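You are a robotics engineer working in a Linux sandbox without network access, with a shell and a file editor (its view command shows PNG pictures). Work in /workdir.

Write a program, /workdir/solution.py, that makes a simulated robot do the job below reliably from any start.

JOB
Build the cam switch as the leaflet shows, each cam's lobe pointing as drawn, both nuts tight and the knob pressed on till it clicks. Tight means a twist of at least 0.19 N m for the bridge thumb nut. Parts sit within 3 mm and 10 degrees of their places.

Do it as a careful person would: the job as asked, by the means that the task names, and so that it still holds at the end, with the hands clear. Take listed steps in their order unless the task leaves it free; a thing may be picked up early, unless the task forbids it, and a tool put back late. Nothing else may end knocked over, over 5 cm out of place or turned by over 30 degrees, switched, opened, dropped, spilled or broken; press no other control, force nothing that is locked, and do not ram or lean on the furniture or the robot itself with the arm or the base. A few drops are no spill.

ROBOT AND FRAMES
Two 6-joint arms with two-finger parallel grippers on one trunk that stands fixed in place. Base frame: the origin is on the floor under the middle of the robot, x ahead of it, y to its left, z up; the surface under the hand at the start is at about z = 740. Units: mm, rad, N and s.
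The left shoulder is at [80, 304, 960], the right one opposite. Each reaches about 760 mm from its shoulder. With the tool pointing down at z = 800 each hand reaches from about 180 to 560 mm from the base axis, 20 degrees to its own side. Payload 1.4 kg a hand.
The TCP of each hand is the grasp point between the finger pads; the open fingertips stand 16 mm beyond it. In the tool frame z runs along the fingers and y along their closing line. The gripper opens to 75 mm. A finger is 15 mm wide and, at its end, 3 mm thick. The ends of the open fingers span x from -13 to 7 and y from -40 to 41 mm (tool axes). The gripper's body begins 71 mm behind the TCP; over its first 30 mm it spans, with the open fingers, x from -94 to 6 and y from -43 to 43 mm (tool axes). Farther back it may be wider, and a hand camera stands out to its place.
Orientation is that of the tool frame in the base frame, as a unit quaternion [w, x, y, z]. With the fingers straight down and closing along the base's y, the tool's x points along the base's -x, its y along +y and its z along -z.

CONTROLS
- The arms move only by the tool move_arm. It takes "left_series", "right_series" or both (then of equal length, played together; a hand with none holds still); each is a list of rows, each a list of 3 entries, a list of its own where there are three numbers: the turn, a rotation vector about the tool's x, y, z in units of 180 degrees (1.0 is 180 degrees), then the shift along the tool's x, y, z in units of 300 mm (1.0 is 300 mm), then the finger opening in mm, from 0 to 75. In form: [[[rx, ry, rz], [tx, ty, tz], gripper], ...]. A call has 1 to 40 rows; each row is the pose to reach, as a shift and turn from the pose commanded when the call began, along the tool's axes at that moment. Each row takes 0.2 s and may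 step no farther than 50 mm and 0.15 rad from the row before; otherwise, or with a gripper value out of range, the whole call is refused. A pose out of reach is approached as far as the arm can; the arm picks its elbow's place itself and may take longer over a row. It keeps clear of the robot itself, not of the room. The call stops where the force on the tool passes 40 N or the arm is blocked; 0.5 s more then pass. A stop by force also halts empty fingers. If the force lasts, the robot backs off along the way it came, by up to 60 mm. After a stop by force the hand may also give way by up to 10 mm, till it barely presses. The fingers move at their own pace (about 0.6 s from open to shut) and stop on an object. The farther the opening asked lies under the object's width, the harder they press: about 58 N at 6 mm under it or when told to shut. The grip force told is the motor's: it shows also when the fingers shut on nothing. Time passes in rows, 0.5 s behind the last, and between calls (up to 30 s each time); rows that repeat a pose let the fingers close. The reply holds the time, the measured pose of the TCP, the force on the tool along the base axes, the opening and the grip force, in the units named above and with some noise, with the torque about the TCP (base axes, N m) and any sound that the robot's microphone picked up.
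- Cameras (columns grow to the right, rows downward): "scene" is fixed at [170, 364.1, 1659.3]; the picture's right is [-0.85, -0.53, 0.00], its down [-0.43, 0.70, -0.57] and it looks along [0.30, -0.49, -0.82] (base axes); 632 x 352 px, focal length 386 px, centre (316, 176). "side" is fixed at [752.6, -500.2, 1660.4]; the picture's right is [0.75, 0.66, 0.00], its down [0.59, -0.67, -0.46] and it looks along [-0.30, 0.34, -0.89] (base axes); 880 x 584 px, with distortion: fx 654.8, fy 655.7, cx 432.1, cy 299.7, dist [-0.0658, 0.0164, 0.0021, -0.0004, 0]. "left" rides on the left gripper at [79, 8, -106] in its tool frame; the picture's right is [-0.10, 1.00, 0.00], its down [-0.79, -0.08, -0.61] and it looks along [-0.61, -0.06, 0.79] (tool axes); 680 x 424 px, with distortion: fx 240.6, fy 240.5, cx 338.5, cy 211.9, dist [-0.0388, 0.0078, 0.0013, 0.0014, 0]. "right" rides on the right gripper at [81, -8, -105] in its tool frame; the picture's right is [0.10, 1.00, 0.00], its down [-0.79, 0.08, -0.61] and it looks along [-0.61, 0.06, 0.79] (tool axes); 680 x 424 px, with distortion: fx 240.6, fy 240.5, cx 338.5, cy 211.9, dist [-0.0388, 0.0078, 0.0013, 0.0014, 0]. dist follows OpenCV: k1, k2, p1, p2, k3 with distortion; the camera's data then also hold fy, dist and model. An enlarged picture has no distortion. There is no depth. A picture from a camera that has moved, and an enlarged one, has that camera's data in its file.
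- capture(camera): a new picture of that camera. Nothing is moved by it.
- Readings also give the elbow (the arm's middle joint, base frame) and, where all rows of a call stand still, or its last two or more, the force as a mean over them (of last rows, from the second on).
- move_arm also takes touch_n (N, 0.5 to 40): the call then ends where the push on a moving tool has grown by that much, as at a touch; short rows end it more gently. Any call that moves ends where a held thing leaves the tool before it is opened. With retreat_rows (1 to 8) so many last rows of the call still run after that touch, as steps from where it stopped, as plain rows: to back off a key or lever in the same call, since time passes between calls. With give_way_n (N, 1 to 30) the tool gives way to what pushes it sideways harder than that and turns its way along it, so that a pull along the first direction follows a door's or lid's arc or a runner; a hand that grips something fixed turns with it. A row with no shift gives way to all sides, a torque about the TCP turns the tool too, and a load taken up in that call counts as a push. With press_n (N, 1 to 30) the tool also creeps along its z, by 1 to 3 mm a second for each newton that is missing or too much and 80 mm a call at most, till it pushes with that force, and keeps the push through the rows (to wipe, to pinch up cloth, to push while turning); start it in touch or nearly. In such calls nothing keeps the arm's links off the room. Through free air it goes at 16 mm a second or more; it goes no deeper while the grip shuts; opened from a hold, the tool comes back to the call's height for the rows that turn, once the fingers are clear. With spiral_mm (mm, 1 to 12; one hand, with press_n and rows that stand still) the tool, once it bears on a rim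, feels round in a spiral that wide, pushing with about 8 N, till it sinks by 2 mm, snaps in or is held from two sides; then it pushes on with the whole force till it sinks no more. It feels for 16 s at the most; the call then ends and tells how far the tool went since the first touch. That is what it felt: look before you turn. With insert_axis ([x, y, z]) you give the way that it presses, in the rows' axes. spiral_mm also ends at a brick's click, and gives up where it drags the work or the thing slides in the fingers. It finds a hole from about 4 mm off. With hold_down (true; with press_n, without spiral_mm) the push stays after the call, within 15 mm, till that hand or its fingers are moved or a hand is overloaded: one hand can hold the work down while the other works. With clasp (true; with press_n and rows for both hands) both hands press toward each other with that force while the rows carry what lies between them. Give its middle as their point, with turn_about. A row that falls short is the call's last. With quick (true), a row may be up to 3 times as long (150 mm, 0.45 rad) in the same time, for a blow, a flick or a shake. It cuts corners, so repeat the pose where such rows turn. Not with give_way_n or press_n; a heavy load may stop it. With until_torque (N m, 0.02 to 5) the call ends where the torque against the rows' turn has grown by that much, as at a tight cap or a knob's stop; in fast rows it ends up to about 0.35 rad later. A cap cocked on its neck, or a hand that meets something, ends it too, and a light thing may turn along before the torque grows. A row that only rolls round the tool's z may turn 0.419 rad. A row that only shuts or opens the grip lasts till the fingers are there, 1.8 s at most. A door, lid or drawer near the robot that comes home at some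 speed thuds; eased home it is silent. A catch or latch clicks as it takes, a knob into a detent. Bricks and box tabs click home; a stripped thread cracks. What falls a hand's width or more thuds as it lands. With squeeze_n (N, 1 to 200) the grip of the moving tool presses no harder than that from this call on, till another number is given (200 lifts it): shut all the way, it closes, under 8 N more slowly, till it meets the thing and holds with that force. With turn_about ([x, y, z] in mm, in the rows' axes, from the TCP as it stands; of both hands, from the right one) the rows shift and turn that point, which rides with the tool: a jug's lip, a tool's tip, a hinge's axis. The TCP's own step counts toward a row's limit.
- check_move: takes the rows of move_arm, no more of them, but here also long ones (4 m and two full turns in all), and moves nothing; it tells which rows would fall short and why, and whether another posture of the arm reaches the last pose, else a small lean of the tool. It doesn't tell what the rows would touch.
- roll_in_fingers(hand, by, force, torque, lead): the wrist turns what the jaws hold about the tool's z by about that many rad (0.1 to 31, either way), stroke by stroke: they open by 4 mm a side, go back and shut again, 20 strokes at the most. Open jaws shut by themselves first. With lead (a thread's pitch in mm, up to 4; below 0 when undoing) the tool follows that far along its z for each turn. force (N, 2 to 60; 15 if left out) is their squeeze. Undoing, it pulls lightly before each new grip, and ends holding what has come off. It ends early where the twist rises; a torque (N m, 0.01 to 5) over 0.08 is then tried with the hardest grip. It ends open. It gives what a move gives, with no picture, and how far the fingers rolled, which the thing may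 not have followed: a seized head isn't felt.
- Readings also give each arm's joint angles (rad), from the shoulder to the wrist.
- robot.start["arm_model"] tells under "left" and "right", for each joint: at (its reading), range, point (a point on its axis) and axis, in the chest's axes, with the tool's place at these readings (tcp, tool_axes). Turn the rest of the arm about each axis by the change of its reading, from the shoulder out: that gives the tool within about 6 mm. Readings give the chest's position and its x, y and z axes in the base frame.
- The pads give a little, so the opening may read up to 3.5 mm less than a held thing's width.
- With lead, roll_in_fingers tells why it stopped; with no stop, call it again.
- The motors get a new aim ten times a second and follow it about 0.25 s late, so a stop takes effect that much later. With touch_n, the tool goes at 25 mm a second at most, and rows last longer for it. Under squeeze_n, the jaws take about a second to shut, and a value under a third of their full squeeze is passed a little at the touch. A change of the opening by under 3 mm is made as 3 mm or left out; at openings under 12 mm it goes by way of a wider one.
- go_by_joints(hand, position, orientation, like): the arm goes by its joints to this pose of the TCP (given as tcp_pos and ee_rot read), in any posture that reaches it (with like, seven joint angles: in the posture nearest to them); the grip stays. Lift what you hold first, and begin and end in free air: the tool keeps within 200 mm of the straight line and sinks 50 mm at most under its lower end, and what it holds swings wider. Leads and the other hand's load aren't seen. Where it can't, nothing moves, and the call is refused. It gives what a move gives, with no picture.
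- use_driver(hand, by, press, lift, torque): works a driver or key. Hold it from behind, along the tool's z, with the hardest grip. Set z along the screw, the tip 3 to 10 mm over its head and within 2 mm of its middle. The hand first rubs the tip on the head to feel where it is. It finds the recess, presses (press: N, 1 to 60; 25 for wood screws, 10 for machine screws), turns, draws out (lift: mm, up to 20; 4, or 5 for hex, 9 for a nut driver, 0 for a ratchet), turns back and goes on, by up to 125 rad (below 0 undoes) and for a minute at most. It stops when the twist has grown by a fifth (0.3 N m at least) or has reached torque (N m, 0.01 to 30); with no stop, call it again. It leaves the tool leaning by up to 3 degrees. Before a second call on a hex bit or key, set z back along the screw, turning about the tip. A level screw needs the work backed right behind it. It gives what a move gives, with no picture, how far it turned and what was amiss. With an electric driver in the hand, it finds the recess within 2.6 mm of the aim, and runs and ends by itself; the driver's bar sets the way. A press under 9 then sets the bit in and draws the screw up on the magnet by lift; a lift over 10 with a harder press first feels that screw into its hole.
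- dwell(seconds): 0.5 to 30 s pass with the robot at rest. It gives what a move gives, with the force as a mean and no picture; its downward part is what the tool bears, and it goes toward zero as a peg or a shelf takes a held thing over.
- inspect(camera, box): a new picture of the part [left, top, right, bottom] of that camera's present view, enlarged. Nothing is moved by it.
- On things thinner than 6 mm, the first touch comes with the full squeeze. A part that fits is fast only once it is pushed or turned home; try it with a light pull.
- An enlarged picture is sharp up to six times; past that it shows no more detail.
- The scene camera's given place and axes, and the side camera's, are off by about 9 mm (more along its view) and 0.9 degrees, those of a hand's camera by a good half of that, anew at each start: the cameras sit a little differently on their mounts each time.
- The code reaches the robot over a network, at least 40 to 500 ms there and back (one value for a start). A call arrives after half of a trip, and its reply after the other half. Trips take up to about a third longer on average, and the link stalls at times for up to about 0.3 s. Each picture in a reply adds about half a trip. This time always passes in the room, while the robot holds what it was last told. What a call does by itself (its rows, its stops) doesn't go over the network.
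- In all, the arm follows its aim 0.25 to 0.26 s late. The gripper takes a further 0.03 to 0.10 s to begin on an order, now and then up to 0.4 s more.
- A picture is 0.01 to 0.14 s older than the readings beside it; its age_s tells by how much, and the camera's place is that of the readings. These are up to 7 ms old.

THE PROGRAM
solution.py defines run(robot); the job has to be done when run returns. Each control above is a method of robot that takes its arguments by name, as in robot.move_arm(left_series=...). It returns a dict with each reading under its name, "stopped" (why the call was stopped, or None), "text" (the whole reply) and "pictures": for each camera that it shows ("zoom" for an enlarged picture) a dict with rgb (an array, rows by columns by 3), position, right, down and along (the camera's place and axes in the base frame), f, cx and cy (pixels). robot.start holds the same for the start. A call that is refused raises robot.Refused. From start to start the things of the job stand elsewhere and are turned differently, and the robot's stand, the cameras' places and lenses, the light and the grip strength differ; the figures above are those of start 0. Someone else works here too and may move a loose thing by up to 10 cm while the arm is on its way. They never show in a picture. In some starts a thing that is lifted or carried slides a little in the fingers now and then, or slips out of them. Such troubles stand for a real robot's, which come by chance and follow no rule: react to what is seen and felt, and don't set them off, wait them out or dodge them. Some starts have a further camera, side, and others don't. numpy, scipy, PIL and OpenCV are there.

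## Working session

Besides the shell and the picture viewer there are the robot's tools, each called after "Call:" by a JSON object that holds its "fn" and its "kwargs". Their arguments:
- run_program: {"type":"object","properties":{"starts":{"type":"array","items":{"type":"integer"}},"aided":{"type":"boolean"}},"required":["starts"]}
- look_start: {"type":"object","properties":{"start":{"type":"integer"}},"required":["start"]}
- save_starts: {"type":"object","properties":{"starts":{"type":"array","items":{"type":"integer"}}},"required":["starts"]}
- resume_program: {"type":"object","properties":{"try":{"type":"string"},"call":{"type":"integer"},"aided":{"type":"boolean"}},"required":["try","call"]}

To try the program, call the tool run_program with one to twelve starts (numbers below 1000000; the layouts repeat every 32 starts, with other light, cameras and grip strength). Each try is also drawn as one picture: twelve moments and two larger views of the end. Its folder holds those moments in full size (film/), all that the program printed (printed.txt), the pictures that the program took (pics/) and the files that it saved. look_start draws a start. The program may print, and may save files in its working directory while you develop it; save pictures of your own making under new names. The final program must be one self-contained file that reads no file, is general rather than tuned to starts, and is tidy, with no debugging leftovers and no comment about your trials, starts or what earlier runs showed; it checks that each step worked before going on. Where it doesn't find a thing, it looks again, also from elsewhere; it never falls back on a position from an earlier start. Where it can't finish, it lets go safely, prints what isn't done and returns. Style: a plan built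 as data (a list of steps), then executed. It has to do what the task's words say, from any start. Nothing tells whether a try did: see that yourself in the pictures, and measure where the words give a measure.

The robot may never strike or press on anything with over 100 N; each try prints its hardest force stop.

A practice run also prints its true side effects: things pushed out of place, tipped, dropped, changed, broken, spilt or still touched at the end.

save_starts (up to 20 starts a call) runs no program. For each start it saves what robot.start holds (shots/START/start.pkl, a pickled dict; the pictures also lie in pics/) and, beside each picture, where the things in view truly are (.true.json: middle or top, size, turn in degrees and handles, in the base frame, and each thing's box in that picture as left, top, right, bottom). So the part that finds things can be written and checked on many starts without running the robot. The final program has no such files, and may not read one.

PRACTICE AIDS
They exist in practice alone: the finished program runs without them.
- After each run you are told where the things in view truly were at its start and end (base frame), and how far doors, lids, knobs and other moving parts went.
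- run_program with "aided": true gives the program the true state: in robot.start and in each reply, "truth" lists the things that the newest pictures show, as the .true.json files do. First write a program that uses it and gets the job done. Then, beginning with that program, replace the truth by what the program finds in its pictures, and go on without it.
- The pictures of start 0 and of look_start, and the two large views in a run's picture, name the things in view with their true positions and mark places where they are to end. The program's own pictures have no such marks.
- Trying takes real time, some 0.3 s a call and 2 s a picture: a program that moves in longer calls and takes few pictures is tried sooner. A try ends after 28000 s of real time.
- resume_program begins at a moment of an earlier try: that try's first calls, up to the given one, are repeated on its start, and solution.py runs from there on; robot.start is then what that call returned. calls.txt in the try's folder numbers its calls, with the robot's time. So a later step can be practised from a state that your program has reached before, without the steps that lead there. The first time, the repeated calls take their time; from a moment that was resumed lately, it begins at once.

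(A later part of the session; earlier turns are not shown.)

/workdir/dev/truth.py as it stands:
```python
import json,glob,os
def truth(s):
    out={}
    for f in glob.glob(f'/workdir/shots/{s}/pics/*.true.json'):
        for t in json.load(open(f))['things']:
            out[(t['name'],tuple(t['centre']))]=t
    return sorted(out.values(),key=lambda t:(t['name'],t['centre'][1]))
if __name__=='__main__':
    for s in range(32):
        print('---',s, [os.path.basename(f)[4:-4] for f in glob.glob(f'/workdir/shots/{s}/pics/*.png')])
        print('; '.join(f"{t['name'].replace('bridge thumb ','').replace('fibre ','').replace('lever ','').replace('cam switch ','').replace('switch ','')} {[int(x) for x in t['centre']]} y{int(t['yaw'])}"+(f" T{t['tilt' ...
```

```bash
cd /workdir; cat src/25_shapes.py src/27_kinds.py src/30_chain.py
```

```text
# ---------------------------------------------------------------- shapes
# The base's frame lies on the table under the plate's middle, x toward the shaft. Each part's
# frame lies in its underside, z up when it is seated.

PLATE_TOP = 11.85
STUDS = [(-56, 0), (56, 0)]
SHAFT = (13, 0)
PIN_CENTRE = (-17, 0)
PIN_OFFSETS = np.array([(-5.15, -11.1), (5.15, 11.1)])
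PIN_TIP, SHOULDER, SHAFT_TIP, STUD_TIP = 73.5, 75, 94, 95
AXIS = (0, 0)


def base_shape():
    shape = Shape()
    plate = rect(142.9, 82.9)
    shape.prism(level(plate, 0), level(plate, PLATE_TOP), (0.3, 0.1, 0.1), (20, 2))
    for screw in rect(124, 64):
        shape.circle(screw, 12.55, 4, 1.5, 16)
        shape.circle(screw, 12.55, 1.9, 0.7, 10)
    for stud in STUDS:
        hexagon = ring(6.03, 6, stud, 30)
        shape.prism(level(hexagon, PLATE_TOP), level(hexagon, SHOULDER), (1, 0.6, 0.3), (2, 12))
        shape.cone(stud, SHOULDER, 2.9, STUD_TIP - 1.2, 2.9, 0.7, 6)
        shape.cone(stud, STUD_TIP - 1.2, 2.9, STUD_TIP, 2)
        shape.circle(stud, STUD_TIP, 2, 1, 12)
        shape.circle(stud, SHOULDER, 2.9, 0.3, 8)
    square = rect(10.03, 10.03, SHAFT)
    shape.prism(level(square, PLATE_TOP), level(square, 71), (1, 0.6, 0.3), (3, 12))
    shape.prism(level(square, 71), level(rect(5.9, 5.9, SHAFT), 74.9), (0.5, 1, 0), (2, 2))
    shape.cone(SHAFT, 74.9, 2.98, SHAFT_TIP - 1.5, 2.98, 1, 6)
    shape.cone(SHAFT, SHAFT_TIP - 1.5, 2.98, SHAFT_TIP, 2)
    shape.circle(SHAFT, SHAFT_TIP, 2, 1, 12)
    for pin in PIN_CENTRE + PIN_OFFSETS:
        shape.cone(pin, PLATE_TOP, 1.35, PIN_TIP - 1.3, 1.35, 1, 14)
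        shape.cone(pin, PIN_TIP - 1.3, 1.35, PIN_TIP, 0.45, 0.5, 1)
        shape.circle(pin, PIN_TIP, 0.45, 0.4, 6)
        shape.circle(pin, PLATE_TOP, 1.35, 0.3, 6)
    shape.outline([(x, -42.1, 6.2 + z) for x, z in rect(68.8, 6.2)], 0.6, 6)  # the label
    return shape


def barrier_shape():
    shape = Shape()
    shape.prism(level(rect(20, 34), 0), level(rect(20, 34), 5), (1, 0.5, 0.7), (10, 2))
    for hole, z in product(PIN_OFFSETS, (0, 5)):
        shape.circle(hole, z, 1.86, 1, 12)
    return shape


def switch_shape():
    shape = Shape()
    shape.prism(level(rect(15.8, 27.7), 0), level(rect(15.8, 27.7), 10.15), (1, 1, 0.7), (10, 4))
    for hole, z in product(PIN_OFFSETS, (0, 10.15)):
        shape.circle(hole, z, 1.88, 0.7, 12)
    for y in (-9, 0, 9):  # terminals
        for aside, z in ((0.3, 7.4), (-0.3, 7.4), (0, 2.1)):
            shape.line((-8.3, y + aside, z), (-15, y + aside, z), 0.7, 4)
        shape.line((-15, y, 2.1), (-15, y, 7.4), 0.7, 2)
    for z in (4.1, 7.25):  # lever
        shape.line((8.65, -12, z), (11.54, 12, z), 0.5, 10)
    shape.line((11.54, 12, 4.1), (11.54, 12, 7.25), 0.5, 2)
    return shape


def cam_shape():
    shape = Shape()
    shape.cone(AXIS, 0, 15, 12.1, 15, 1, 5)
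    shape.cone(AXIS, 12.1, 10.05, 14.93, 10.05, 0.5, 1)
    shape.circle(AXIS, 0, 15.01, 0.8, 32, (35, 325))
    shape.circle(AXIS, 12.1, 14.8, 1, 32, (35, 325))
    shape.circle(AXIS, 12.1, 10.05, 0.3, 16)
    shape.circle(AXIS, 14.93, 10.05, 0.7, 24)
    lobe = [(12.7, -8.35), (20.11, -4.62), (22.19, -2.07), (22.19, 2.07), (20.11, 4.62), (12.7, 8.35)]
    foot, top = level(lobe, 0), level(lobe, 12.1)
    shape.solid(foot, top)
    for k, count in enumerate((5, 2, 2, 2, 5)):
        shape.line(foot[k], foot[k + 1], 1, count)
        shape.line(top[k], top[k + 1], 1.3, count)
        shape.line(foot[k], top[k], 0.3 * (k > 0), 3)
    for z in (0, 14.93):
        shape.outline(level(rect(10.71, 10.71), z), 1.3, 6)
    return shape


def bridge_shape():
    shape = Shape()
    shape.prism(level(rect(135.7, 29.7), 0), level(rect(135.7, 29.7), 7.7), (1, 0.5, 0.6), (18, 2))
    for hole, z in product(STUDS + [SHAFT], (0, 7.7)):
        shape.circle(hole, z, 3.6, 1.2, 12)
    return shape


def nut_shape():
    shape = Shape()
    shape.cone(AXIS, 0, 7.6, 4.8, 7.6, 1, 3)
    shape.cone(AXIS, 4.8, 12.2, 13.7, 12.2, 1, 5)
    shape.cone(AXIS, 13.7, 12.2, 14.3, 11.6)
    for z, radius, weight, count in ((0, 7.6, 1, 20), (4.8, 7.6, 0.4, 16), (4.8, 12.2, 1, 32), (13.7, 12.2, 0.5, 32),
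                                     (14.3, 11.6, 0.7, 32), (0, 3.1, 1, 12), (14.3, 3.1, 1, 12)):
        shape.circle(AXIS, z, radius, weight, count)
    return shape


def knob_shape():
    shape = Shape()
    shape.cone(AXIS, 0, 11, 17, 11, 1, 8)
    shape.cone(AXIS, 17, 11, 18, 10)
    for z, radius, weight, count in ((0, 11, 1, 32), (17, 11, 0.8, 32), (18, 10, 0.5, 32), (0, 3.1, 1, 12)):
        shape.circle(AXIS, z, radius, weight, count)
    return shape


@cache
def gripper_shape(opening):
    """Fingers, body and camera in the tool frame; the edges are those that the hand's camera sees."""
    shape = Shape()
    sections = [(16, -5, 3), (-11.4, -31.5, 7.1), (-36, -55, 17), (-52, -94, 23), (-71, -94, 30)]  # z, back, thickness
    for side in (-1, 1):
        def on(x, depth, z):
            return x, side * (opening / 2 + depth), z
        for pair in zip(sections, sections[1:]):
            shape.solid([on(x, depth, z) for z, back, thick in pair for x in (back, 7) for depth in (0, thick)])
        shape.line(on(7, 3.04, 13.5), on(7, 7.08, -9.44), 1, 12)
        shape.line(on(7, 7.08, -11.44), on(7.42, 16.58, -35), 1, 12)
        shape.line(on(6.4, 0.5, 15.4), on(6.4, 2, 15.4), 2, 3)
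        shape.line(on(3, 0.1, 14.56), on(-0.95, 0.1, 14.56), opening > 45, 6)
        shape.line(on(-4.95, 0.1, 14), on(-22, 0.1, -5), opening > 45, 12)
    shape.solid(level(rect(100, 86, (-44, 0)), -71), level(rect(100, 86, (-44, 0)), -170))
    return shape


BASE = base_shape()


# ---------------------------------------------------------------- the kinds of parts

PAD = np.array([1.5, 0, 10.5])  # the middle of the pads' ends in the tool frame
ROLLS = np.arange(0, 360, 6)
ALONG_X, ALONG_Y, ALONG_Z = rz(90), rz(0), rx(90)  # frames whose y is a closing line
ROUND = rz(np.arange(0, 360, 15))


@dataclass(frozen=True, eq=False)
class Kind:
    name: str
    shape: Shape
    tone: tuple  # brightness, red against blue and green against both, as logarithms relative to the table's
    tolerance: tuple
    area: float  # as seen from above
    jaws: list  # (middle, closing line, width, cost)
    spins: np.ndarray  # poses in its own frame that look and serve alike
    faces: list  # (turn, degrees by which it may be off and still drop onto that face)

    @cached_property
    def middle(self):
        return (self.shape.corners.min(0) + self.shape.corners.max(0)) / 2

    @cached_property
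    def radius(self):
        return norm(self.shape.corners - self.middle, axis=1).max()

    @cached_property
    def grips(self):
        """Tool poses in the part's frame, by jaw, side and roll."""
        return np.array([pose(middle) @ pose(R=line @ side @ ry(ROLLS)) @ pose(-PAD)
                         for middle, line, _, _ in self.jaws for side in rz([0, 180])])

    def lowest(self, T):
        return at(T, self.shape.corners)[:, 2].min()

    def lying(self, place, R):
        """The pose in which it is turned by R and stands on a place."""
        T = pose(place - R @ self.middle, R)
        return shifted(T, UP * (place[2] - self.lowest(T)))


def cam_kind(colour, tone, tolerance=(0.25, 0.3, 0.12)):
    jaws = [((3.6, 0, 6), ALONG_X, 37.2, 0)] + [((0, 0, 6), rz(skew), 30, 0.1 * bool(skew)) for skew in (0, -25, 25)]
    return Kind(f"{colour} cam", cam_shape(), tone, tolerance, 900, jaws, pose(R=rz([0])), [(rx(0), 24), (rx(180), 12)])


DARK = (-0.65, 0.04, -0.03), (0.22, 0.12, 0.06)
TIPPED = [(rx(0), 24), (ry(90), 12), (ry(-90), 12), (rx(180), 24)]
BARRIER = Kind("barrier", barrier_shape(), (0.1, 0.8, -0.12), (0.25, 0.25, 0.08), 720,
               [((0, 0, 2.5), ALONG_Y, 34, 0), ((0, 0, 2.5), ALONG_X, 20, 0.2)], pose(R=rz([0, 180])),
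               [(rx(0), 24), (rx(180), 24)])
SWITCH = Kind("switch", switch_shape(), *DARK, 600,
              [((0, 0, 5), ALONG_Y, 27.7, 0), ((-2.5, 0, 5), ALONG_X, 25, 1.5)], pose(R=rz([0])),
              [(rx(0), 24), (rx(180), 24)])
RED_CAM = cam_kind("red", (-0.23, 1.0, -0.48))
YELLOW_CAM = cam_kind("yellow", (0, 1.32, 0.44))
BLUE_CAM = cam_kind("blue", (-0.21, -0.94, -0.12))
WHITE_CAM = cam_kind("white", (0.52, 0.09, -0.01), (0.08, 0.06, 0.04))
BRIDGE = Kind("bridge", bridge_shape(), (0.42, 0.04, -0.04), (0.13, 0.035, 0.04), 4000,
              [((x, 0, 3.85), ALONG_Y, 29.7, cost) for x, cost in ((-12, 0), (-33, 0.6), (33, 0.6))],
              pose([(0, 0, 0), (0, 0, 7.7)], rx([0, 180])), [(rx(0), 12)])
NUT = Kind("thumb nut", nut_shape(), (0.05, 1.1, 0.3), (0.35, 0.35, 0.12), 560,
           [((0, 0, 10), ALONG_Y, 24.4, 0), ((0, 0, 7.2), ALONG_Z, 14.3, 0.5)], pose(R=ROUND),
           TIPPED + [(ry(47), 0), (ry(-47), 0)])
KNOB = Kind("knob", knob_shape(), *DARK, 600,
            [((0, 0, 11), ALONG_Y, 22, 0), ((0, 0, 9), ALONG_Z, 18, 0.5)], pose(R=ROUND), TIPPED)


# ---------------------------------------------------------------- arms

MOVING_JOINTS = [0, 1, 3, 4, 5, 6]
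LEAST_ELBOW = np.radians(40)  # the readings stray far from the truth on a straighter arm


class Chain:
    """Closed-form kinematics. The joints are swing, shoulder, elbow, pitch, yaw and roll."""

    def __init__(self, start, side):
        model = start["arm_model"][side]
        chest = pose(start["chest position"], np.array(start["chest axes"]).T)
        upright = np.array([0, 0, 0, 0, np.pi / 2, 0])
        motion, points = chest, []
        for joint, angle in zip(MOVING_JOINTS, upright):
            point, axis = np.array(model["point"][joint]), unit(np.array(model["axis"][joint]))
            points.append(at(motion, point))
            motion = motion @ about(point, turn(axis * (angle - model["at"][joint])))
        swing, shoulder, elbow, pitch, yaw, roll = points
        wrist = np.array([roll[0], swing[1], yaw[2]])
        self.foot = np.array([swing[0], swing[1], 0])
        self.shoulder = (shoulder - self.foot)[[0, 2]]
        self.links = np.array([norm(elbow - shoulder), norm(pitch - elbow), wrist[2] - pitch[2]])
        self.crook = np.arctan2(elbow[0] - pitch[0], pitch[2] - elbow[2])
        self.tool = at(motion, model["tcp"]) - wrist
        self.limit = np.abs(np.array(model["range"])[MOVING_JOINTS] - upright[:, None]).min(1)

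    def forward(self, q):
        lean = np.cumsum(q[..., 1:4], -1) - [0, self.crook, 0]
        out, up = self.shoulder[0] + np.sin(lean) @ self.links, self.shoulder[1] + np.cos(lean) @ self.links
        R = spin(2, q[..., 0]) @ spin(1, lean[..., 2]) @ spin(0, q[..., 4]) @ spin(2, q[..., 5])
        wrist = np.stack([out * np.cos(q[..., 0]), out * np.sin(q[..., 0]), up], -1)
        return pose(self.foot + wrist + R @ self.tool, R)

    def joints(self, T):
        """The joint angles for poses; beyond reach the elbow comes out straight."""
        x, y, z = np.moveaxis(T[..., :3, 3] - T[..., :3, :3] @ self.tool - self.foot, -1, 0)
        swing = np.arctan2(y, x)
        R = spin(2, -swing) @ T[..., :3, :3]
        lean = np.arctan2(R[..., 0, 2], R[..., 2, 2]) % (2 * np.pi)
        upper, fore, hand = self.links
        out = np.hypot(x, y) - self.shoulder[0] - hand * np.sin(lean)
        up = z - self.shoulder[1] - hand * np.cos(lean)
        bend = np.arccos(np.clip((out ** 2 + up ** 2 - upper ** 2 - fore ** 2) / (2 * upper * fore), -1, 1))
        shoulder = np.arctan2(out, up) - np.arctan2(fore * np.sin(bend), upper + fore * np.cos(bend))
        elbow = bend + self.crook
        return np.stack([swing, shoulder, elbow, lean - shoulder - elbow,
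                         -np.arcsin(np.clip(R[..., 1, 2], -1, 1)), np.arctan2(R[..., 1, 0], R[..., 1, 1])], -1)

    def slack(self, q):
        """The least angle left to any joint's end."""
        room = self.limit - np.abs(q) - 0.09
        room[..., 2] = np.minimum(q[..., 2] - LEAST_ELBOW, 2.5 - q[..., 2])
        return room.min(-1)

    def jacobian(self, q, point=(0, 0, 0)):
        """How a point of the tool frame moves (rows 0 to 2) and turns (rows 3 to 5) with the joints."""
        T = self.forward(q)
        moved = [self.forward(q + step) for step in np.eye(6) * 1e-4]
        return np.array([np.r_[at(M, point) - at(T, point), turn_of(M @ inv(T))] for M in moved]).T / 1e-4
```

```bash
cd /workdir; cat src/40_hand.py src/50_calib.py src/60_find.py
```

```text
# How far each joint's aim has to lead it before it moves, upward and downward in its reading.
FRICTION = np.radians([[0.45, 1.35, 1.0, 0.9, 0.93, 0.85], [-0.45, -1.95, -1.0, -0.9, -0.93, -0.85]])
# A one-row pulse moves a joint by this share of its size beyond a threshold.
PULSE_GAIN = np.array([0.3, 0.85, 0.6, 0.33, 0.36, 0.36])
PULSE_THRESHOLD = np.radians([0.6, 2.3, 1.8, 0.9, 1.2, 1.1])
WRIST = [3, 4, 5]
CARRY_HEIGHT = 885.0


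def camera_pose(picture):
    axes = np.array([picture["right"], picture["down"], picture["along"]]).T
    return pose(picture["position"], Rotation.from_matrix(axes).as_matrix())


def row_lengths(A, B):
    """How many rows of move_arm it takes from one pose to another."""
    return max(norm(B[:3, 3] - A[:3, 3]) / 48, norm(turn_of(inv(A) @ B)) / 0.145)


class Hand:
    """One arm with its gripper and camera. Poses given to and by it are true ones, not readings."""

    def __init__(self, robot, side):
        self.robot, self.side = robot, side
        self.sign = 1 if side == "left" else -1
        self.chain = Chain(robot.start, side)
        self.errors = np.zeros(15)  # joint offsets behind the tool's turn, those behind its place, a shift
        self.take_in(robot.start)
        self.aim, self.aim_known = self.read, False
        self.opening = 75
        self.lens = robot.start["pictures"][side]
        self.mount = self.stated_mount = inv(self.read) @ camera_pose(self.lens)
        self.base = None  # where this hand last saw the base
        self.grip = None  # the tool's pose in the frame of the part that it holds

    # ---- where it is

    def take_in(self, reply):
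        self.read = pose(reply[self.side + "_tcp_pos"],
                         Rotation.from_quat(np.roll(reply[self.side + "_ee_rot"], -1)).as_matrix())
        self.width = reply[self.side + "_gripper_width"]
        self.reply = reply

    @property
    def q(self):
        return self.chain.joints(self.read)

    @property
    def tool(self):
        return self.forward(self.q)

    def forward(self, q, errors=None):
        turned, placed, shift = np.split(self.errors if errors is None else errors, [6, 12])
        return pose(self.chain.forward(q + placed)[..., :3, 3] + shift, self.chain.forward(q + turned)[..., :3, :3])

    def joints(self, T):
        read = T
        for _ in range(3):
            q = self.chain.joints(read)
            read, got = self.chain.forward(q), self.forward(q)
            read = pose(read[..., :3, 3] + T[..., :3, 3] - got[..., :3, 3], (read @ inv(got) @ T)[..., :3, :3])
        return self.chain.joints(read)

    def slack(self, T):
        return np.minimum(self.chain.slack(self.joints(T)), self.chain.slack(self.chain.joints(T)))

    # ---- seeing

    def look(self, points):
        """An enlarged picture of the place that the points span."""
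        local = at(inv(self.tool @ self.mount), points)
        flat = np.clip(local[:, :2] / np.maximum(local[:, 2:], 1), -1.6, 1.6)
        square = (flat ** 2).sum(1, keepdims=True)
        k1, k2 = self.lens["dist"][:2]
        pixels = flat * (1 + k1 * square + k2 * square ** 2) * self.lens["f"] + [self.lens["cx"], self.lens["cy"]]
        size = np.array(self.lens["rgb"].shape[1::-1])
        low, high = np.clip(pixels.min(0), 0, size), np.clip(pixels.max(0), 0, size)
        half = np.maximum((high - low) / 2, size / 12)
        middle = np.clip((low + high) / 2, half, size - half)
        box = np.r_[middle - half, middle + half].round(1).tolist()
        picture = self.robot.inspect(camera=self.side, box=box)["pictures"]["zoom"]
        self.read = camera_pose(picture) @ inv(self.stated_mount)
        return View(picture, self.tool @ self.mount)

    def fingers(self):
        """The gripper as a screen for fits."""
        return gripper_shape(round(self.width * 2) / 2), self.tool

    # ---- moving

    def send(self, aims, openings=None, **options):
        """Plays joint aims as rows, filled in and split into calls as the limits ask."""
        rows, last = [], self.aim
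        for q, opening in zip(aims, [self.opening] * len(aims) if openings is None else openings):
            T = self.chain.forward(q)
            count = max(1, int(np.ceil(row_lengths(last, T))))
            rows += [(blend(last, T, k / count), opening) for k in range(1, count + 1)]
            last = T
        while rows:
            batch, rows = rows[:40], rows[40:]
            steps = [(inv(self.aim) @ T, opening) for T, opening in batch]
            series = [[(turn_of(S) / np.pi).tolist(), (S[:3, 3] / 300).tolist(), float(opening)] for S, opening in steps]
            self.take_in(self.robot.move_arm(**{self.side + "_series": series}, **options))
            self.aim, self.opening = batch[-1]
            if self.reply["stopped"] or "out of reach" in self.reply["text"]:
                self.aim, self.aim_known = self.read, False
                return False
        return True

    def ramp(self, poses, start, pace=0.8):
        """Joint aims that ease along poses from the joints at start, each leading its joint by the friction."""
        path = [start] + list(self.joints(np.array(poses)))
        read = self.chain.forward(np.array(path))
        marks = np.cumsum([0] + [row_lengths(A, B) + 1e-6 for A, B in zip(read, read[1:])])
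        strides = np.r_[0.4, 0.8, np.ones(max(0, int(np.ceil(marks[-1] / pace - 2.1)))), 0.55, 0.25, 0.1]
        stops = np.cumsum(strides) / strides.sum() * marks[-1]
        qs = np.array([np.interp(stops, marks, joint) for joint in np.transpose(path)]).T
        aims, lead, held = [], np.zeros(6), start.copy()
        for q in qs:
            due = np.abs(q - held) > np.radians(0.12)
            lead[due] = np.where(q > held, *FRICTION)[due]
            held[due] = q[due]
            aims.append(q + lead)
        return aims + aims[-1:] * 2 + [qs[-1]]

    def line(self, A, B):
        count = int(np.ceil(row_lengths(A, B) * 2)) + 1
        return [blend(A, B, k / count) for k in range(1, count + 1)]

    def glide(self, *goals, opening=None, pace=0.8):
        """Goes along straight lines through the goals."""
        self.opening = self.opening if opening is None else opening
        poses = [T for A, B in zip([self.tool, *goals], goals) for T in self.line(A, B)]
        return self.send(self.ramp(poses, self.q, pace))

    def above(self, T):
        """The pose at carrying height over T, drawn in toward the shoulder as far as reach asks."""
        inward = unit((self.chain.foot - T[:3, 3]) * [1, 1, 0])
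        poses = shifted(T, UP * max(0, CARRY_HEIGHT - T[2, 3]) + np.outer(np.arange(0, 120, 5), inward))
        return poses[np.argmax(np.minimum(self.slack(poses), min(0.03, self.slack(T))))]

    def travel(self, goal, opening=None):
        """Goes up, over everything that stands on the table and down to the goal."""
        if self.slack(goal) < -0.05:
            raise Trouble(f"a place is out of the {self.side} arm's reach")
        self.opening = self.opening if opening is None else opening
        A, B = self.above(self.tool), self.above(goal)
        if not self.aim_known:
            self.glide(shifted(A, UP * 10))
            self.fix_aim()
        share = np.linspace(0, 1, 20)[1:, None]
        over = self.forward(self.joints(A) * (1 - share) + self.joints(B) * share)
        over[:, 2, 3] = np.maximum(over[:, 2, 3], min(A[2, 3], B[2, 3]))
        if not self.send(self.ramp(self.line(self.tool, A) + list(over) + self.line(B, goal), self.q)):
            raise Trouble(f"the {self.side} arm was stopped on its way")

    def fix_aim(self):
        """Rows count from the robot's own aim; after a stop it is set anew, in free air."""
        here = self.read
        try:
            self.take_in(self.robot.go_by_joints(
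                hand=self.side, position=here[:3, 3].tolist(), like=list(self.reply[self.side + "_joint angles"]),
                orientation=np.roll(Rotation.from_matrix(here[:3, :3]).as_quat(), 1).tolist()))
            self.aim, self.aim_known = here, True
        except self.robot.Refused:
            pass

    def pulse(self, steps):
        """Moves joints by less than their friction lets a plain aim do."""
        q = self.q
        size = np.where(np.abs(steps) > np.radians(0.04), np.abs(steps) / PULSE_GAIN + PULSE_THRESHOLD, 0)
        self.send([q + np.sign(steps) * np.minimum(size, np.radians(4.5)), q + steps])

    def set_opening(self, opening, **options):
        self.send([self.q], [opening], **options)

    def park(self):
        rest = pose([300, self.sign * 330, 960], pointing(0, 5))
        if norm(self.tool[:3, 3] - rest[:3, 3]) > 60 and self.sign * self.tool[1, 3] < 300:
            self.travel(rest)


# ---------------------------------------------------------------- learning the robot's errors

BASE_MIDDLE = np.array([0, 0, 45.0])
BASE_SPAN = np.vstack([level(rect(150, 90), 0), level(rect(124, 20), 100)])


def span(middle, reach):
    """The corners of a cube."""
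    return middle + reach * np.array(list(product((-1, 1), repeat=3)))


def viewing(hand, point, yaw, tilt, distance, ahead=14):
    """The tool pose that has the point in sight, so many degrees clear of the fingertips.

    The tilt is raised as far as reach asks."""
    R = pointing(yaw, tilt + np.arange(0, 50, 3))
    sight = R @ ry(ahead) @ hand.mount[:3, 2]
    poses = pose(point - distance * sight - R @ hand.mount[:3, 3], R)
    return poses[np.argmax(np.minimum(hand.slack(poses), 0.25))]


def learn_mount(hand):
    """Finds where the camera sits by looking at the fingers over the bare table."""
    for place in ([320, 280], [310, 200], [310, 370]):
        hand.travel(pose([place[0], hand.sign * place[1], 900], pointing(0, -10)))
        sights = []
        for opening in (70, 46, 20):
            hand.set_opening(opening)
            view = hand.look(at(hand.tool, [(7, y, z) for y in (-54, 54) for z in (-40, 34)]))
            view.camera = hand.mount
            sights.append((gripper_shape(hand.width), view))
        guesses = shifted(pose(), np.outer(np.arange(-12, 13, 3), hand.mount[:3, 2]))
        fits = [fit(sights, pose(at(T, [5, 0, 10]) - [5, 0, 10]), (10, 6, 3, 3), spread=[8] * 3 + [0.4] * 3)
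                for T in search(sights[0][0], guesses, sights[0][1], 40, 1)[:3]]
        T, score = max(fits, key=lambda found: found[1])
        trace('mount', hand.side, T[:3, 3], np.degrees(turn_of(T)), [round(f[1], 2) for f in fits])
        if score > 0.45:
            hand.mount = inv(T) @ hand.mount
            return
    raise Trouble(f"the {hand.side} camera does not show its fingers clearly")


def learn_errors(hands, sightings, base):
    """Fits the arms' errors and the base's place to sightings of (hand, joints, base in the camera's frame)."""
    def base_at(x):
        return pose([x[0], x[1], TABLE], rz(x[2]))

    def misses(x):
        errors = dict(zip(hands, x[3:].reshape(-1, 15) * scale))
        out = [x[3:]]
        for hand, q, seen in sightings:
            M = inv(base_at(x)) @ hand.forward(q, errors[hand]) @ hand.mount @ seen
            out += [at(M, BASE_MIDDLE) - BASE_MIDDLE, np.degrees(turn_of(M)) / 0.25]
        return np.concatenate(out)

    scale = np.r_[np.radians([0.7, 0.01, 0.01, 3, 3, 4] + [0.7] * 6), 8, 8, 8]
    start = np.r_[base[:2, 3], heading(base[:, 0]), np.concatenate([hand.errors / scale for hand in hands])]
    best = least_squares(misses, start, loss="soft_l1", f_scale=2)
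    for hand, errors in zip(hands, best.x[3:].reshape(-1, 15)):
        hand.errors, hand.base = errors * scale, base_at(best.x)
    trace('errors', np.abs(best.fun[30:]).reshape(-1, 6).max(1), best.x[:3])


# ---------------------------------------------------------------- finding parts

CELL = 2.0
BOARD, CLUTTER = 8.0, 28.0  # heights of the boards, and the most that a loose thing reaches, over the table
LEAFLET_SLOPE = 2.2
GOOD_FIT = 0.5


def tones_of(view):
    red, green, blue = np.moveaxis(np.log(view.image + 6), -1, 0)
    return np.dstack([(red + green + blue) / 3, red - blue, green - (red + blue) / 2])


def silhouette(view, shape, T, grow=1):
    mask = np.zeros(view.size[::-1], np.uint8)
    for corners in shape.pieces:
        local = at(inv(view.camera) @ T, corners)
        if local[:, 2].min() > 5:
            cv2.fillConvexPoly(mask, cv2.convexHull(view.project(local).round().astype(np.int32)), 1)
    return cv2.dilate(mask, np.ones((2 * grow + 1,) * 2, np.uint8)) > 0


class Survey:
    """What a wide picture tells of a stretch of the table: where things are and how high they stand."""

    def __init__(self, view, screens, middle):
        self.view, self.origin = view, np.array([290, middle - 340])
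        self.grid = self.origin + CELL * np.stack(np.mgrid[:245, :340], -1)
        self.hidden = np.any([silhouette(view, *screen, 3) for screen in screens], axis=0)
        tones = tones_of(view)
        self.table_tone = np.median(self.flat(tones, 0)[self.flat(~self.hidden, 0) > 0], axis=0)
        self.tones = tones - self.table_tone

    def flat(self, image, height):
        """The picture laid out on the grid as if all in it were at that height."""
        pixels = self.view.pixel(np.dstack([self.grid, np.full(self.grid.shape[:2], TABLE + height)]))
        return cv2.remap(image.astype(np.float32), pixels.astype(np.float32), None, cv2.INTER_LINEAR)

    def spots(self, kind):
        """Places that have the kind's colour over about its area, the likeliest first."""
        alike = (norm((self.tones - kind.tone) / kind.tolerance, axis=-1) < 1.9) & ~self.hidden
        mask = ndimage.binary_fill_holes(ndimage.binary_closing(self.flat(alike, 13) > 0.5))
        mask = ndimage.binary_opening(mask, np.ones((4, 4)))
        (labels, count), depth = ndimage.label(mask), CELL * ndimage.distance_transform_edt(mask)
        spots = []
        for label in range(1, count + 1):
            cells = self.grid[labels == label]
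            share, place = len(cells) * CELL ** 2 / kind.area, cells.mean(0)
            thin = np.log(8 / min(8, depth[labels == label].max()))
            if 0.12 < share < 6 and place[0] < 700:
                spots.append((max(abs(np.log(share)), 0.5) + 2 * thin + place[0] / 500, np.r_[place, TABLE + 13]))
        return [place for _, place in sorted(spots, key=lambda spot: spot[0])]

    def heights(self, without=None):
        """Heights over the table of the ground and of all that stands on it, leaving one (shape, pose) out."""
        bright, warm, green = np.moveaxis(cv2.blur(self.tones, (3, 3)), -1, 0)
        contrast = bright - cv2.medianBlur(np.uint8(np.clip(bright * 100 + 128, 0, 255)), 61) / 100 + 1.28
        bare = (np.abs(green) < 0.07) & (warm > -0.1) & (warm < 0.24) & (bright > -0.6) & (contrast > -0.33)
        bare &= (contrast < 0.09) | ((warm > 0.1) & (bright < 0.38))
        unknown = self.hidden | (silhouette(self.view, *without, 3) if without else False)
        thing = ndimage.binary_closing(ndimage.binary_opening(~bare & ~unknown, np.ones((4, 4))), np.ones((7, 7)))
        bare &= ~ndimage.binary_dilation(thing, iterations=3)
        nearest = ndimage.distance_transform_edt(~bare | unknown, return_distances=False, return_indices=True)
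        board = ndimage.binary_opening((warm > 0.075)[tuple(nearest)], np.ones((9, 9)))
        ground = BOARD * (self.flat(board, BOARD) > 0.5)
        top, standing = ground.copy(), np.ones(ground.shape, bool)
        for height in np.arange(4, CLUTTER + 1, 4):
            standing &= (height <= ground) | (self.flat(thing, height) > 0.5)
            top[standing] = np.maximum(top[standing], height)
        leaflet = ndimage.binary_opening((top > 0) & (self.grid[..., 0] > 660), np.ones((18, 18)))
        return ground, top + LEAFLET_SLOPE * CELL * np.cumsum(leaflet, 0)

    def cells(self, points):
        index = ((points[..., :2] - self.origin) / CELL).round().astype(int)
        return tuple(np.moveaxis(np.clip(index, 0, np.array(self.grid.shape[:2]) - 1), -1, 0))


def has_colour(kind, view, T, table_tone):
    inner = at(T, kind.middle + 0.6 * (kind.shape.corners - kind.middle))
    pixels = view.pixel(inner)
    x, y = pixels[view.inside(pixels)].round().astype(int).T
    return len(x) > 3 and norm((np.median(tones_of(view)[y, x], 0) - table_tone - kind.tone) / kind.tolerance) < 3.5


def recognise(kind, view, place, radius, screens):
    """Tries every way that the part may lie or lean near a place. Gives the best pose and its score."""
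    scale = view.f / norm(place - view.camera[:3, 3])
    round_part = len(kind.spins) > 2
    step = 4 if kind.radius > 40 else 12
    leans = [turn(np.radians(angle) * np.r_[way, 0]) for angle in ((10,) if kind.radius > 40 else (20, 38))
             for way in ring(1, 8)]
    yaws = rz(np.arange(0, 360, step))
    groups = [(0, yaws[:1] if round_part else yaws), (0.02, leans if round_part else [a @ b for a in leans for b in yaws])]
    groups += [(0.04, yaws @ face) for face, _ in kind.faces[1:]]
    found = []
    for doubt, turns in groups:
        guesses = [pose(place - R @ kind.middle, R) for R in turns]
        for T in search(kind.shape, guesses, view, radius * scale, max(2, round(scale / 1.7)), screens)[:4]:
            T, score = fit([(kind.shape, view)], T, (9, 5, 3, 3), screens, [30] * 3 + [12] * 3)
            found.append((T, score - doubt))
        if max([score for _, score in found], default=0) > 0.8:
            break
    return max(found, key=lambda item: item[1], default=(None, 0))
```

```bash
cd /workdir; cat dev/rec.py dev/x_survey.py dev/lg.py dev/d3.py dev/build.sh
```

```text
# ======== dev only
import pickle, time, traceback
np.set_printoptions(precision=2,suppress=True,linewidth=220)
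class Rec:
    def __init__(s,robot): s.r=robot; s.start=robot.start; s.Refused=robot.Refused; s.log=[]; s.tag=''; s.n=0; s.clock=0; s.truth={}
    def __getattr__(s,n):
        def f(**kw):
            r=getattr(s.r,n)(**kw); d=dict(r); s.n+=1; s.clock=r.get('clock',s.clock); d['n']=s.n
            d['pictures']={c:{k:(cv2.imencode('.jpg',v,[1,96,cv2.IMWRITE_JPEG_SAMPLING_FACTOR,cv2.IMWRITE_JPEG_SAMPLING_FACTOR_444])[1] if k=='rgb' else v) for k,v in p.items()} for c,p in r.get('pictures',{}).items()}
            s.log.append((s.tag,n,kw,d)); return r
        return f
    def note(s,**kw): s.log.append((s.tag,'note',kw,{'n':s.n}))
    def save(s): pickle.dump((s.start,s.log),open('log.pkl','wb'))
def run(robot):
    robot=Rec(robot); REC.append(robot); t=time.time()
    try: main(robot)
    except Exception: traceback.print_exc(file=__import__('sys').stdout)
    finally: robot.save(); print('real',round(time.time()-t),'cpu',round(time.process_time()),len(robot.log))
def trace(*a):
    with open('trace.txt','a') as f: print(f'[{REC[0].n if REC else 0} {REC[0].clock if REC else 0:.0f}]',*[round(float(x),2) if isinstance(x,(float,np.floating)) else x for x in a],file=f)
REC=[]
_send=Hand.send
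def _logged(self,aims,openings=None,**o):
    q0=self.q; ok=_send(self,aims,openings,**o)
    if REC: REC[0].note(send=self.side,q0=q0,aims=np.array(aims),q1=self.q,ok=ok,tool=self.tool)
    return ok
Hand.send=_logged
_look=Hand.look
def _looked(self,points):
    v=_look(self,points)
    if REC: REC[0].note(look=self.side,cam=v.camera,tool=self.tool,width=self.width,base=self.base,grip=self.grip)
    return v
Hand.look=_looked
def things(r): return r.get('truth',[])
def main(robot):
    hands=[Hand(robot,'left'),Hand(robot,'right')]; tr=robot.start['truth']; print(type(tr))
    allt=tr if isinstance(tr,list) else [t for v in tr.values() for t in (v['things'] if isinstance(v,dict) else v)]
    b=[t for t in allt if t['name']=='cam switch base'][0]; B=pose([*b['centre'][:2],TABLE],rz(b['yaw'])); robot.note(truth=allt)
    S=[]
    for h in hands:
        robot.tag='mount'; learn_mount(h)
        robot.tag='basefind'; h.travel(viewing(h,np.array([510,0,770]),-25*h.sign,12,400,18))
        v=h.look(np.array([(x,y,z) for x in(400,630) for y in(-280,280) for z in(740,840)])); robot.note(cam=v.camera)
        T=B
        c=search(BASE,[about(at(B,BASE_MIDDLE),rz(a)@ry(e))@B for a in(-6,0,6) for e in(0,)],v,90,1)
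        T,sc=max([fit([(BASE,v)],T,(8,4,3,3)) for T in c],key=lambda f:f[1]); trace('first',sc,at(T,BASE_MIDDLE)-at(B,BASE_MIDDLE),np.degrees(turn_of(inv(B)@T)))
        S.append((h,h.q,inv(v.camera)@T)); learn_errors(hands,S,B)
        robot.tag='baseview'
        rad=heading(h.base[:2,3]-h.chain.foot[:2])
        for dy,tilt,d in((-35,10,290),(0,25,270),(35,10,290),(0,0,270)):
            G=viewing(h,at(h.base,BASE_MIDDLE),rad+dy,tilt,d)
            trace('view',G[:3,3],h.slack(G))
            if h.slack(G)<0.05: continue
            h.travel(G); trace('landed',h.tool[:3,3]-G[:3,3],np.degrees(h.q-h.joints(G))); v=h.look(at(h.base,BASE_SPAN*1.15)); robot.note(cam=v.camera)
            T=search(BASE,[h.base],v,50)[0]; T,sc=fit([(BASE,v)],T,(12,6,3,3)); trace('base',sc,at(T,BASE_MIDDLE)-at(h.base,BASE_MIDDLE),np.degrees(turn_of(inv(h.base)@T)))
            if sc>0.4: S.append((h,h.q,inv(v.camera)@T)); learn_errors(hands,S,h.base)
        trace('err',np.degrees(h.errors[:12]),h.errors[12:])
        if h.sign>0:
            robot.tag='leaflet'; h.travel(viewing(h,np.array([740,h.base[1,3],850]),-25,40,400)); h.look(span(np.array([740,h.base[1,3],850]),170))
        robot.tag='zone'; y0=h.base[1,3]+255*h.sign; R=pointing(0,15); h.travel(pose(np.array([290,y0,1070])-R@h.mount[:3,3],R))
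        v=h.look(np.array([(x,y0+y,740) for x in(380,700) for y in(-260,260)])); robot.note(cam=v.camera,side=h.side,base=h.base,B=B,tool=h.tool,width=h.width)
        robot.tag='zoom'
        for t in allt:
            if t['name']!='cam switch base' and (t['centre'][1]-B[1,3])*h.sign>0 and any(k in t['name'] for k in('cam','nut','switch')) and 'leaf' not in t['name']:
                v=h.look(span(np.array(t['centre'])+h.base[:3,3]-B[:3,3],75 if 'bridge' in t['name'] and 'nut' not in t['name'] else 30)); robot.note(cam=v.camera,t=t)
        h.park()
import pickle,cv2,numpy as np,glob,sys
sys.path.insert(0,'/workdir/dev')
from sol import *
np.set_printoptions(precision=2,suppress=True,linewidth=200)
def trace(*a): print(*[round(float(x),2) if isinstance(x,(float,np.floating)) else x for x in a])
import sol; sol.trace=trace
def load(run):
    return pickle.load(open(sorted(glob.glob(f'/workdir/runs/{run}/log.pkl'))[0],'rb'))
def pic(e):
    p=dict(list(e[3]['pictures'].values())[0]); p['rgb']=cv2.imdecode(p['rgb'],1); return p
def sheet(ims,cols,scale=1,out='/workdir/v/m.png',labels=None):
    ims=[cv2.resize(i,None,fx=scale,fy=scale,interpolation=cv2.INTER_AREA if scale<1 else cv2.INTER_CUBIC) for i in ims]
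    w=max(i.shape[1] for i in ims);h=max(i.shape[0] for i in ims)
    M=np.zeros((h*((len(ims)+cols-1)//cols),w*cols,3),np.uint8)
    for k,i in enumerate(ims):
        i=i.copy(); cv2.putText(i,str(labels[k] if labels else k),(3,14),0,0.5,(255,0,255),1)
        M[(k//cols)*h:(k//cols)*h+i.shape[0],(k%cols)*w:(k%cols)*w+i.shape[1]]=i
    cv2.imwrite(out,M)
def draw(view,items,r=12):
    im=np.ascontiguousarray(view.rgb[...,::-1])
    for k,it in enumerate(items):
        P,W,u,n=view.visible(*it)
        for p in u: cv2.circle(im,tuple(np.round(p*16).astype(int)),r,[(0,255,0),(255,0,255),(0,255,255)][k%3],-1,cv2.LINE_AA,4)
    return im
def extra(r): return [l for l in r.get('text','').split('\n') if not l.startswith(('clock','left_','right_','chest ')) and 'allow a turn' not in l]
from lg import *
import time
K={'nut':NUT,'lever':SWITCH,'red':RED_CAM,'yellow':YELLOW_CAM,'blue':BLUE_CAM,'white':WHITE_CAM,'switch bridge':BRIDGE}
ims=[];lab=[];ts=[];scs=[]
for n in map(int,sys.argv[1:]):
    st,L=load(f'016_start{n}')
    for i,e in enumerate(L):
        if e[1]=='inspect' and e[0]=='zone': z=L[i+1][2]; scr=[(gripper_shape(z['width']),z['tool'])]
        if e[1]=='inspect' and e[0]=='zoom':
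            nt=L[i+1][2]; t=nt['t']; v=View(pic(e),nt['cam']); k=[f for a,f in K.items() if a in t['name']][0]
            c=np.array(t['centre'])+z['base'][:3,3]-z['B'][:3,3]; t0=time.time()
            T,sc=recognise(k,v,c,40 if k is BRIDGE else 20,scr); ts.append(time.time()-t0); scs.append(sc)
            tilt=degrees_between(T[:3,2],UP); dy=wrapped(heading(T[:3,0])-t['yaw']); d=at(T,k.middle)-c
            if k is NUT: dy=0
            bad=abs(tilt-t['tilt'])>5 or abs(dy)>6 or sc<0.55
            if bad or t['tilt']>30:
                print(n,t['name'],t['centre'],'T',t['tilt'],'->',round(tilt),'dy',round(dy),d,round(sc,2),'BAD'*bad); ims.append(draw(v,[(k.shape,T,scr)],24)[::-1,::-1]); lab.append(f'{n} {sc:.2f}')
print(np.mean(ts),max(ts),np.percentile(scs,[5,25,50,75]))
sheet(ims[:20],5,0.55,'/workdir/v/m2.png',lab)
#!/bin/bash
cd /workdir; cat src/*.py > dev/sol.py; cat dev/sol.py "$@" > solution.py; python3 -c "import ast;ast.parse(open('solution.py').read())"
```

```bash
cd /workdir/dev; sed -i "s/'BAD'\*bad/'BAD'*int(bad)/" d3.py; time python3 d3.py 1 2 5 7 8 12 13 15 18 19; python3 truth.py | cut -c1-420 | head -40
```

```text
2 bridge thumb nut [426.0, 321.0, 751.0] T 49 -> 43 dy 0 [-6.46  0.97  7.84] 0.62 BAD
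8 bridge thumb nut [649.0, 285.0, 752.0] T 90 -> 91 dy 0 [-5.15 -1.13 -0.69] 0.64 
12 bridge thumb nut [642.0, 247.0, 751.0] T 50 -> 42 dy 0 [-11.24   5.75   7.08] 0.55 BAD
12 white cam [635.0, -125.0, 756.0] T 0 -> 2 dy 24 [-1.81  0.94 -2.26] 0.77 BAD
18 lever switch [430.0, 219.0, 750.0] T 41 -> 39 dy 0 [-2.09  2.35 -2.57] 0.72 
0.6456159331581809 1.675771951675415 [0.67 0.76 0.8  0.82]
--- 0 ['scene', 'left', 'right', 'side']
blue cam [562, -442, 752] y-124 T18; nut [603, 58, 755] y118; nut [437, 256, 747] y-125; base [502, -123, 789] y-94; barrier [550, 27, 757] y-90; barrier [550, 79, 757] y-90; barrier [550, 131, 757] y-90; barrier [550, 183, 757] y-90; switch [480, 28, 753] y-90; switch [665, 109, 745] y-117; switch [665, 189, 745] y38; switch [424, 190, 747] y0 T17; red cam [474, -306, 756] y-25; bridge [603, -335, 752] y-90; white c
--- 1 ['scene', 'left', 'right', 'side']
blue cam [537, -310, 748] y146; nut [594, 190, 755] y174; nut [482, 386, 747] y71; base [502, 37, 789] y-55; barrier [550, 177, 757] y-90; barrier [550, 229, 757] y-90; barrier [550, 281, 757] y-90; barrier [550, 333, 757] y-90; switch [645, 193, 750] y132 T20; switch [467, 202, 753] y160; switch [605, 326, 753] y-173; switch [647, 388, 745] y-29; red cam [474, -138, 756] y69; bridge [606, -195, 752] y-176; white cam
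--- 2 ['scene', 'left', 'right', 'side']
blue cam [542, -169, 756] y153; nut [426, 321, 751] y110 T49; nut [634, 347, 755] y-3; base [487, 66, 789] y-107; barrier [550, 227, 757] y-90; barrier [550, 279, 757] y-90; barrier [550, 331, 757] y-90; barrier [550, 383, 757] y-90; switch [480, 228, 753] y-90; switch [480, 280, 753] y-90; switch [488, 390, 753] y-36; switch [494, 459, 745] y-130; red cam [477, -73, 756] y0; bridge [603, -135, 752] y-90; white cam [
--- 3 ['scene', 'left', 'right', 'side']
blue cam [478, -262, 748] y-86; nut [644, 199, 749] y89 T11; nut [601, 445, 747] y1; base [542, 85, 789] y-77; barrier [550, 227, 757] y-90; barrier [550, 279, 757] y-90; barrier [550, 331, 757] y-90; barrier [550, 383, 757] y-90; switch [627, 262, 753] y12; switch [480, 332, 753] y-90; switch [429, 343, 751] y139 T23; switch [623, 393, 753] y128; red cam [438, -101, 756] y148; bridge [625, -146, 752] y95; white cam 
--- 4 ['scene', 'left', 'right', 'side']
blue cam [612, -254, 756] y153; nut [422, 231, 752] y-96 T90; nut [480, 242, 755] y92; base [531, -4, 789] y-83; barrier [550, 127, 757] y-90; barrier [550, 179, 757] y-90; barrier [550, 231, 757] y-90; barrier [550, 283, 757] y-90; switch [598, 129, 753] y-56; switch [424, 287, 747] y-180 T16; switch [570, 330, 745] y-40; switch [504, 343, 745] y-161; red cam [532, -197, 756] y-94; bridge [481, -364, 744] y-8; white
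--- 5 ['scene', 'left', 'right', 'side']
blue cam [443, -185, 756] y-167; nut [609, 265, 755] y-90; nut [663, 308, 747] y70; base [535, 92, 789] y-117; barrier [550, 227, 757] y-90; barrier [550, 279, 757] y-90; barrier [550, 331, 757] y-90; barrier [550, 383, 757] y-90; switch [480, 228, 753] y-90; switch [502, 274, 753] y-84; switch [439, 316, 753] y-167; switch [516, 441, 745] y157; red cam [477, -73, 756] y0; bridge [603, -135, 752] y-90; white cam [533
--- 6 ['scene', 'left', 'right', 'side']
blue cam [565, -425, 748] y137; nut [630, 86, 755] y-43; nut [608, 241, 755] y55; base [526, -85, 789] y-68; barrier [550, 77, 757] y-90; barrier [550, 129, 757] y-90; barrier [550, 181, 757] y-90; barrier [550, 233, 757] y-90; switch [480, 78, 753] y-90; switch [467, 132, 753] y-79; switch [525, 288, 745] y25; switch [453, 303, 745] y77; red cam [435, -228, 756] y-107; bridge [603, -285, 752] y-90; white cam [526, -
--- 7 ['scene', 'left', 'right', 'side']
blue cam [492, -183, 756] y171; nut [465, 278, 755] y114; nut [661, 439, 747] y98; base [515, 79, 789] y-55; barrier [550, 227, 757] y-90; barrier [550, 279, 757] y-90; barrier [550, 331, 757] y-90; barrier [550, 383, 757] y-90; switch [629, 225, 753] y167; switch [642, 359, 750] y140 T25; switch [427, 379, 751] y-134 T20; switch [558, 451, 745] y-32; red cam [424, -103, 752] y81 T19; bridge [629, -175, 752] y84; whi
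--- 8 ['scene', 'left', 'right', 'side']
blue cam [483, -261, 748] y-23; nut [649, 285, 752] y-89 T90; nut [645, 382, 749] y-51 T10; base [517, 92, 789] y-104; barrier [550, 227, 757] y-90; barrier [550, 279, 757] y-90; barrier [550, 331, 757] y-90; barrier [550, 383, 757] y-90; switch [480, 228, 753] y-90; switch [458, 274, 753] y123; switch [459, 451, 745] y111; switch [547, 459, 745] y46; red cam [436, -94, 756] y-135; bridge [594, -241, 750] y-16 T10; w
--- 9 ['scene', 'left', 'right', 'side']
blue cam [483, -355, 748] y-95; nut [479, 170, 755] y7; nut [574, 346, 747] y-87; base [490, -9, 789] y-90; barrier [550, 127, 757] y-90; barrier [550, 179, 757] y-90; barrier [550, 231, 757] y-90; barrier [550, 283, 757] y-90; switch [480, 129, 753] y-90; switch [428, 188, 751] y-72 T23; switch [632, 315, 750] y92 T42; switch [459, 319, 750] y148 T19; red cam [477, -173, 756] y0; bridge [633, -241, 752] y-104; white
--- 10 ['scene', 'left', 'right', 'side']
blue cam [474, -208, 756] y3; nut [606, 231, 755] y-122; nut [442, 362, 755] y-171; base [517, 85, 789] y-56; barrier [550, 227, 757] y-90; barrier [550, 279, 757] y-90; barrier [550, 331, 757] y-90; barrier [550, 383, 757] y-90; switch [480, 228, 753] y-90; switch [480, 280, 753] y-90; switch [548, 433, 745] y-12; switch [447, 450, 745] y-80; red cam [426, -94, 753] y-48 T19; bridge [659, -200, 750] y35 T5; white ca
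--- 11 ['scene', 'left', 'right', 'side']
blue cam [508, -295, 756] y0; nut [644, 111, 749] y29 T11; nut [551, 348, 747] y-139; base [507, -37, 789] y-82; barrier [550, 127, 757] y-90; barrier [550, 179, 757] y-90; barrier [550, 231, 757] y-90; barrier [550, 283, 757] y-90; switch [480, 128, 753] y-90; switch [480, 180, 753] y-90; switch [606, 321, 749] y-77 T25; switch [436, 349, 745] y171; red cam [423, -210, 752] y-123 T20; bridge [639, -239, 751] y78 T14
--- 12 ['scene', 'left', 'right', 'side']
blue cam [537, -154, 756] y-138; nut [642, 247, 751] y40 T50; nut [441, 458, 747] y-110; base [484, 75, 789] y-103; barrier [550, 227, 757] y-90; barrier [550, 279, 757] y-90; barrier [550, 331, 757] y-90; barrier [550, 383, 757] y-90; switch [630, 201, 753] y-3; switch [478, 249, 753] y30; switch [567, 446, 745] y-58; switch [652, 457, 745] y158; red cam [477, -73, 756] y0; bridge [630, -220, 752] y-6; white cam [63
--- 13 ['scene', 'left', 'right', 'side']
blue cam [518, -132, 756] y154; nut [631, 202, 755] y-72; nut [613, 444, 747] y-85; base [502, 87, 789] y-107; barrier [550, 227, 757] y-90; barrier [550, 279, 757] y-90; barrier [550, 331, 757] y-90; barrier [550, 383, 757] y-90; switch [480, 228, 753] y-90; switch [428, 316, 751] y59 T23; switch [492, 319, 753] y-104; switch [668, 422, 745] y89; red cam [435, -104, 756] y153; bridge [638, -197, 751] y-79 T16; white
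--- 14 ['scene', 'left', 'right', 'side']
blue cam [668, -73, 748] y33; nut [609, 365, 755] y-90; nut [644, 439, 749] y85 T11; base [496, 162, 789] y-81; barrier [550, 327, 757] y-90; barrier [550, 379, 757] y-90; barrier [550, 431, 757] y-90; barrier [550, 483, 757] y-90; switch [480, 329, 753] y-90; switch [480, 381, 753] y-90; switch [499, 546, 745] y-169; switch [563, 557, 745] y-58; red cam [476, 27, 756] y0; bridge [448, -34, 752] y-11; white cam [540,
--- 15 ['scene', 'left', 'right', 'side']
blue cam [477, -317, 756] y70; nut [600, 156, 755] y83; nut [632, 293, 755] y119; base [510, -22, 789] y-80; barrier [550, 127, 757] y-90; barrier [550, 179, 757] y-90; barrier [550, 231, 757] y-90; barrier [550, 283, 757] y-90; switch [480, 128, 753] y-90; switch [454, 187, 753] y-136; switch [458, 243, 753] y-50; switch [468, 306, 753] y139; red cam [477, -173, 756] y0; bridge [603, -235, 752] y-90; white cam [541,
--- 16 ['scene', 'left', 'right', 'side']
blue cam [453, -160, 756] y-120; nut [481, 283, 755] y73; nut [548, 453, 747] y171; base [494, 76, 789] y-83; barrier [550, 227, 757] y-90; barrier [550, 279, 757] y-90; barrier [550, 331, 757] y-90; barrier [550, 383, 757] y-90; switch [480, 228, 753] y-90; switch [431, 330, 752] y79 T29; switch [630, 438, 745] y129; switch [443, 446, 745] y-125; red cam [477, -73, 756] y0; bridge [626, -173, 752] y-1; white cam [61
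--- 17 ['scene', 'left', 'right', 'side']
blue cam [492, -276, 756] y-94; nut [628, 193, 755] y-61; nut [437, 352, 755] y-115; base [525, 39, 789] y-113; barrier [550, 177, 757] y-90; barrier [550, 229, 757] y-90; barrier [550, 281, 757] y-90; barrier [550, 333, 757] y-90; switch [480, 178, 753] y-90; switch [429, 259, 750] y-14 T33; switch [654, 280, 745] y7; switch [584, 386, 745] y-93; red cam [429, -168, 754] y156 T23; bridge [640, -204, 751] y104 T13; w
--- 18 ['scene', 'left', 'right', 'side']
blue cam [521, -435, 748] y70; nut [626, 83, 755] y-33; nut [499, 309, 747] y-3; base [544, -62, 789] y-80; barrier [550, 77, 757] y-90; barrier [550, 129, 757] y-90; barrier [550, 181, 757] y-90; barrier [550, 233, 757] y-90; switch [495, 122, 753] y-125; switch [430, 219, 750] y-178 T41; switch [614, 244, 753] y90; switch [563, 304, 745] y5; red cam [477, -223, 756] y0; bridge [603, -285, 752] y-90; white cam [550,
--- 19 ['scene', 'left', 'right', 'side']
blue cam [464, -242, 752] y-140 T19; nut [599, 239, 755] y-49; nut [661, 364, 747] y-90; base [515, 70, 789] y-96; barrier [550, 227, 757] y-90; barrier [550, 279, 757] y-90; barrier [550, 331, 757] y-90; barrier [550, 383, 757] y-90; switch [480, 228, 753] y-90; switch [480, 280, 753] y-90; switch [521, 453, 745] y20; switch [597, 455, 745] y-29; red cam [477, -73, 756] y0; bridge [637, -178, 752] y179 T7; white cam
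real	1m12.631s
user	1m12.561s
sys	0m0.187s
```

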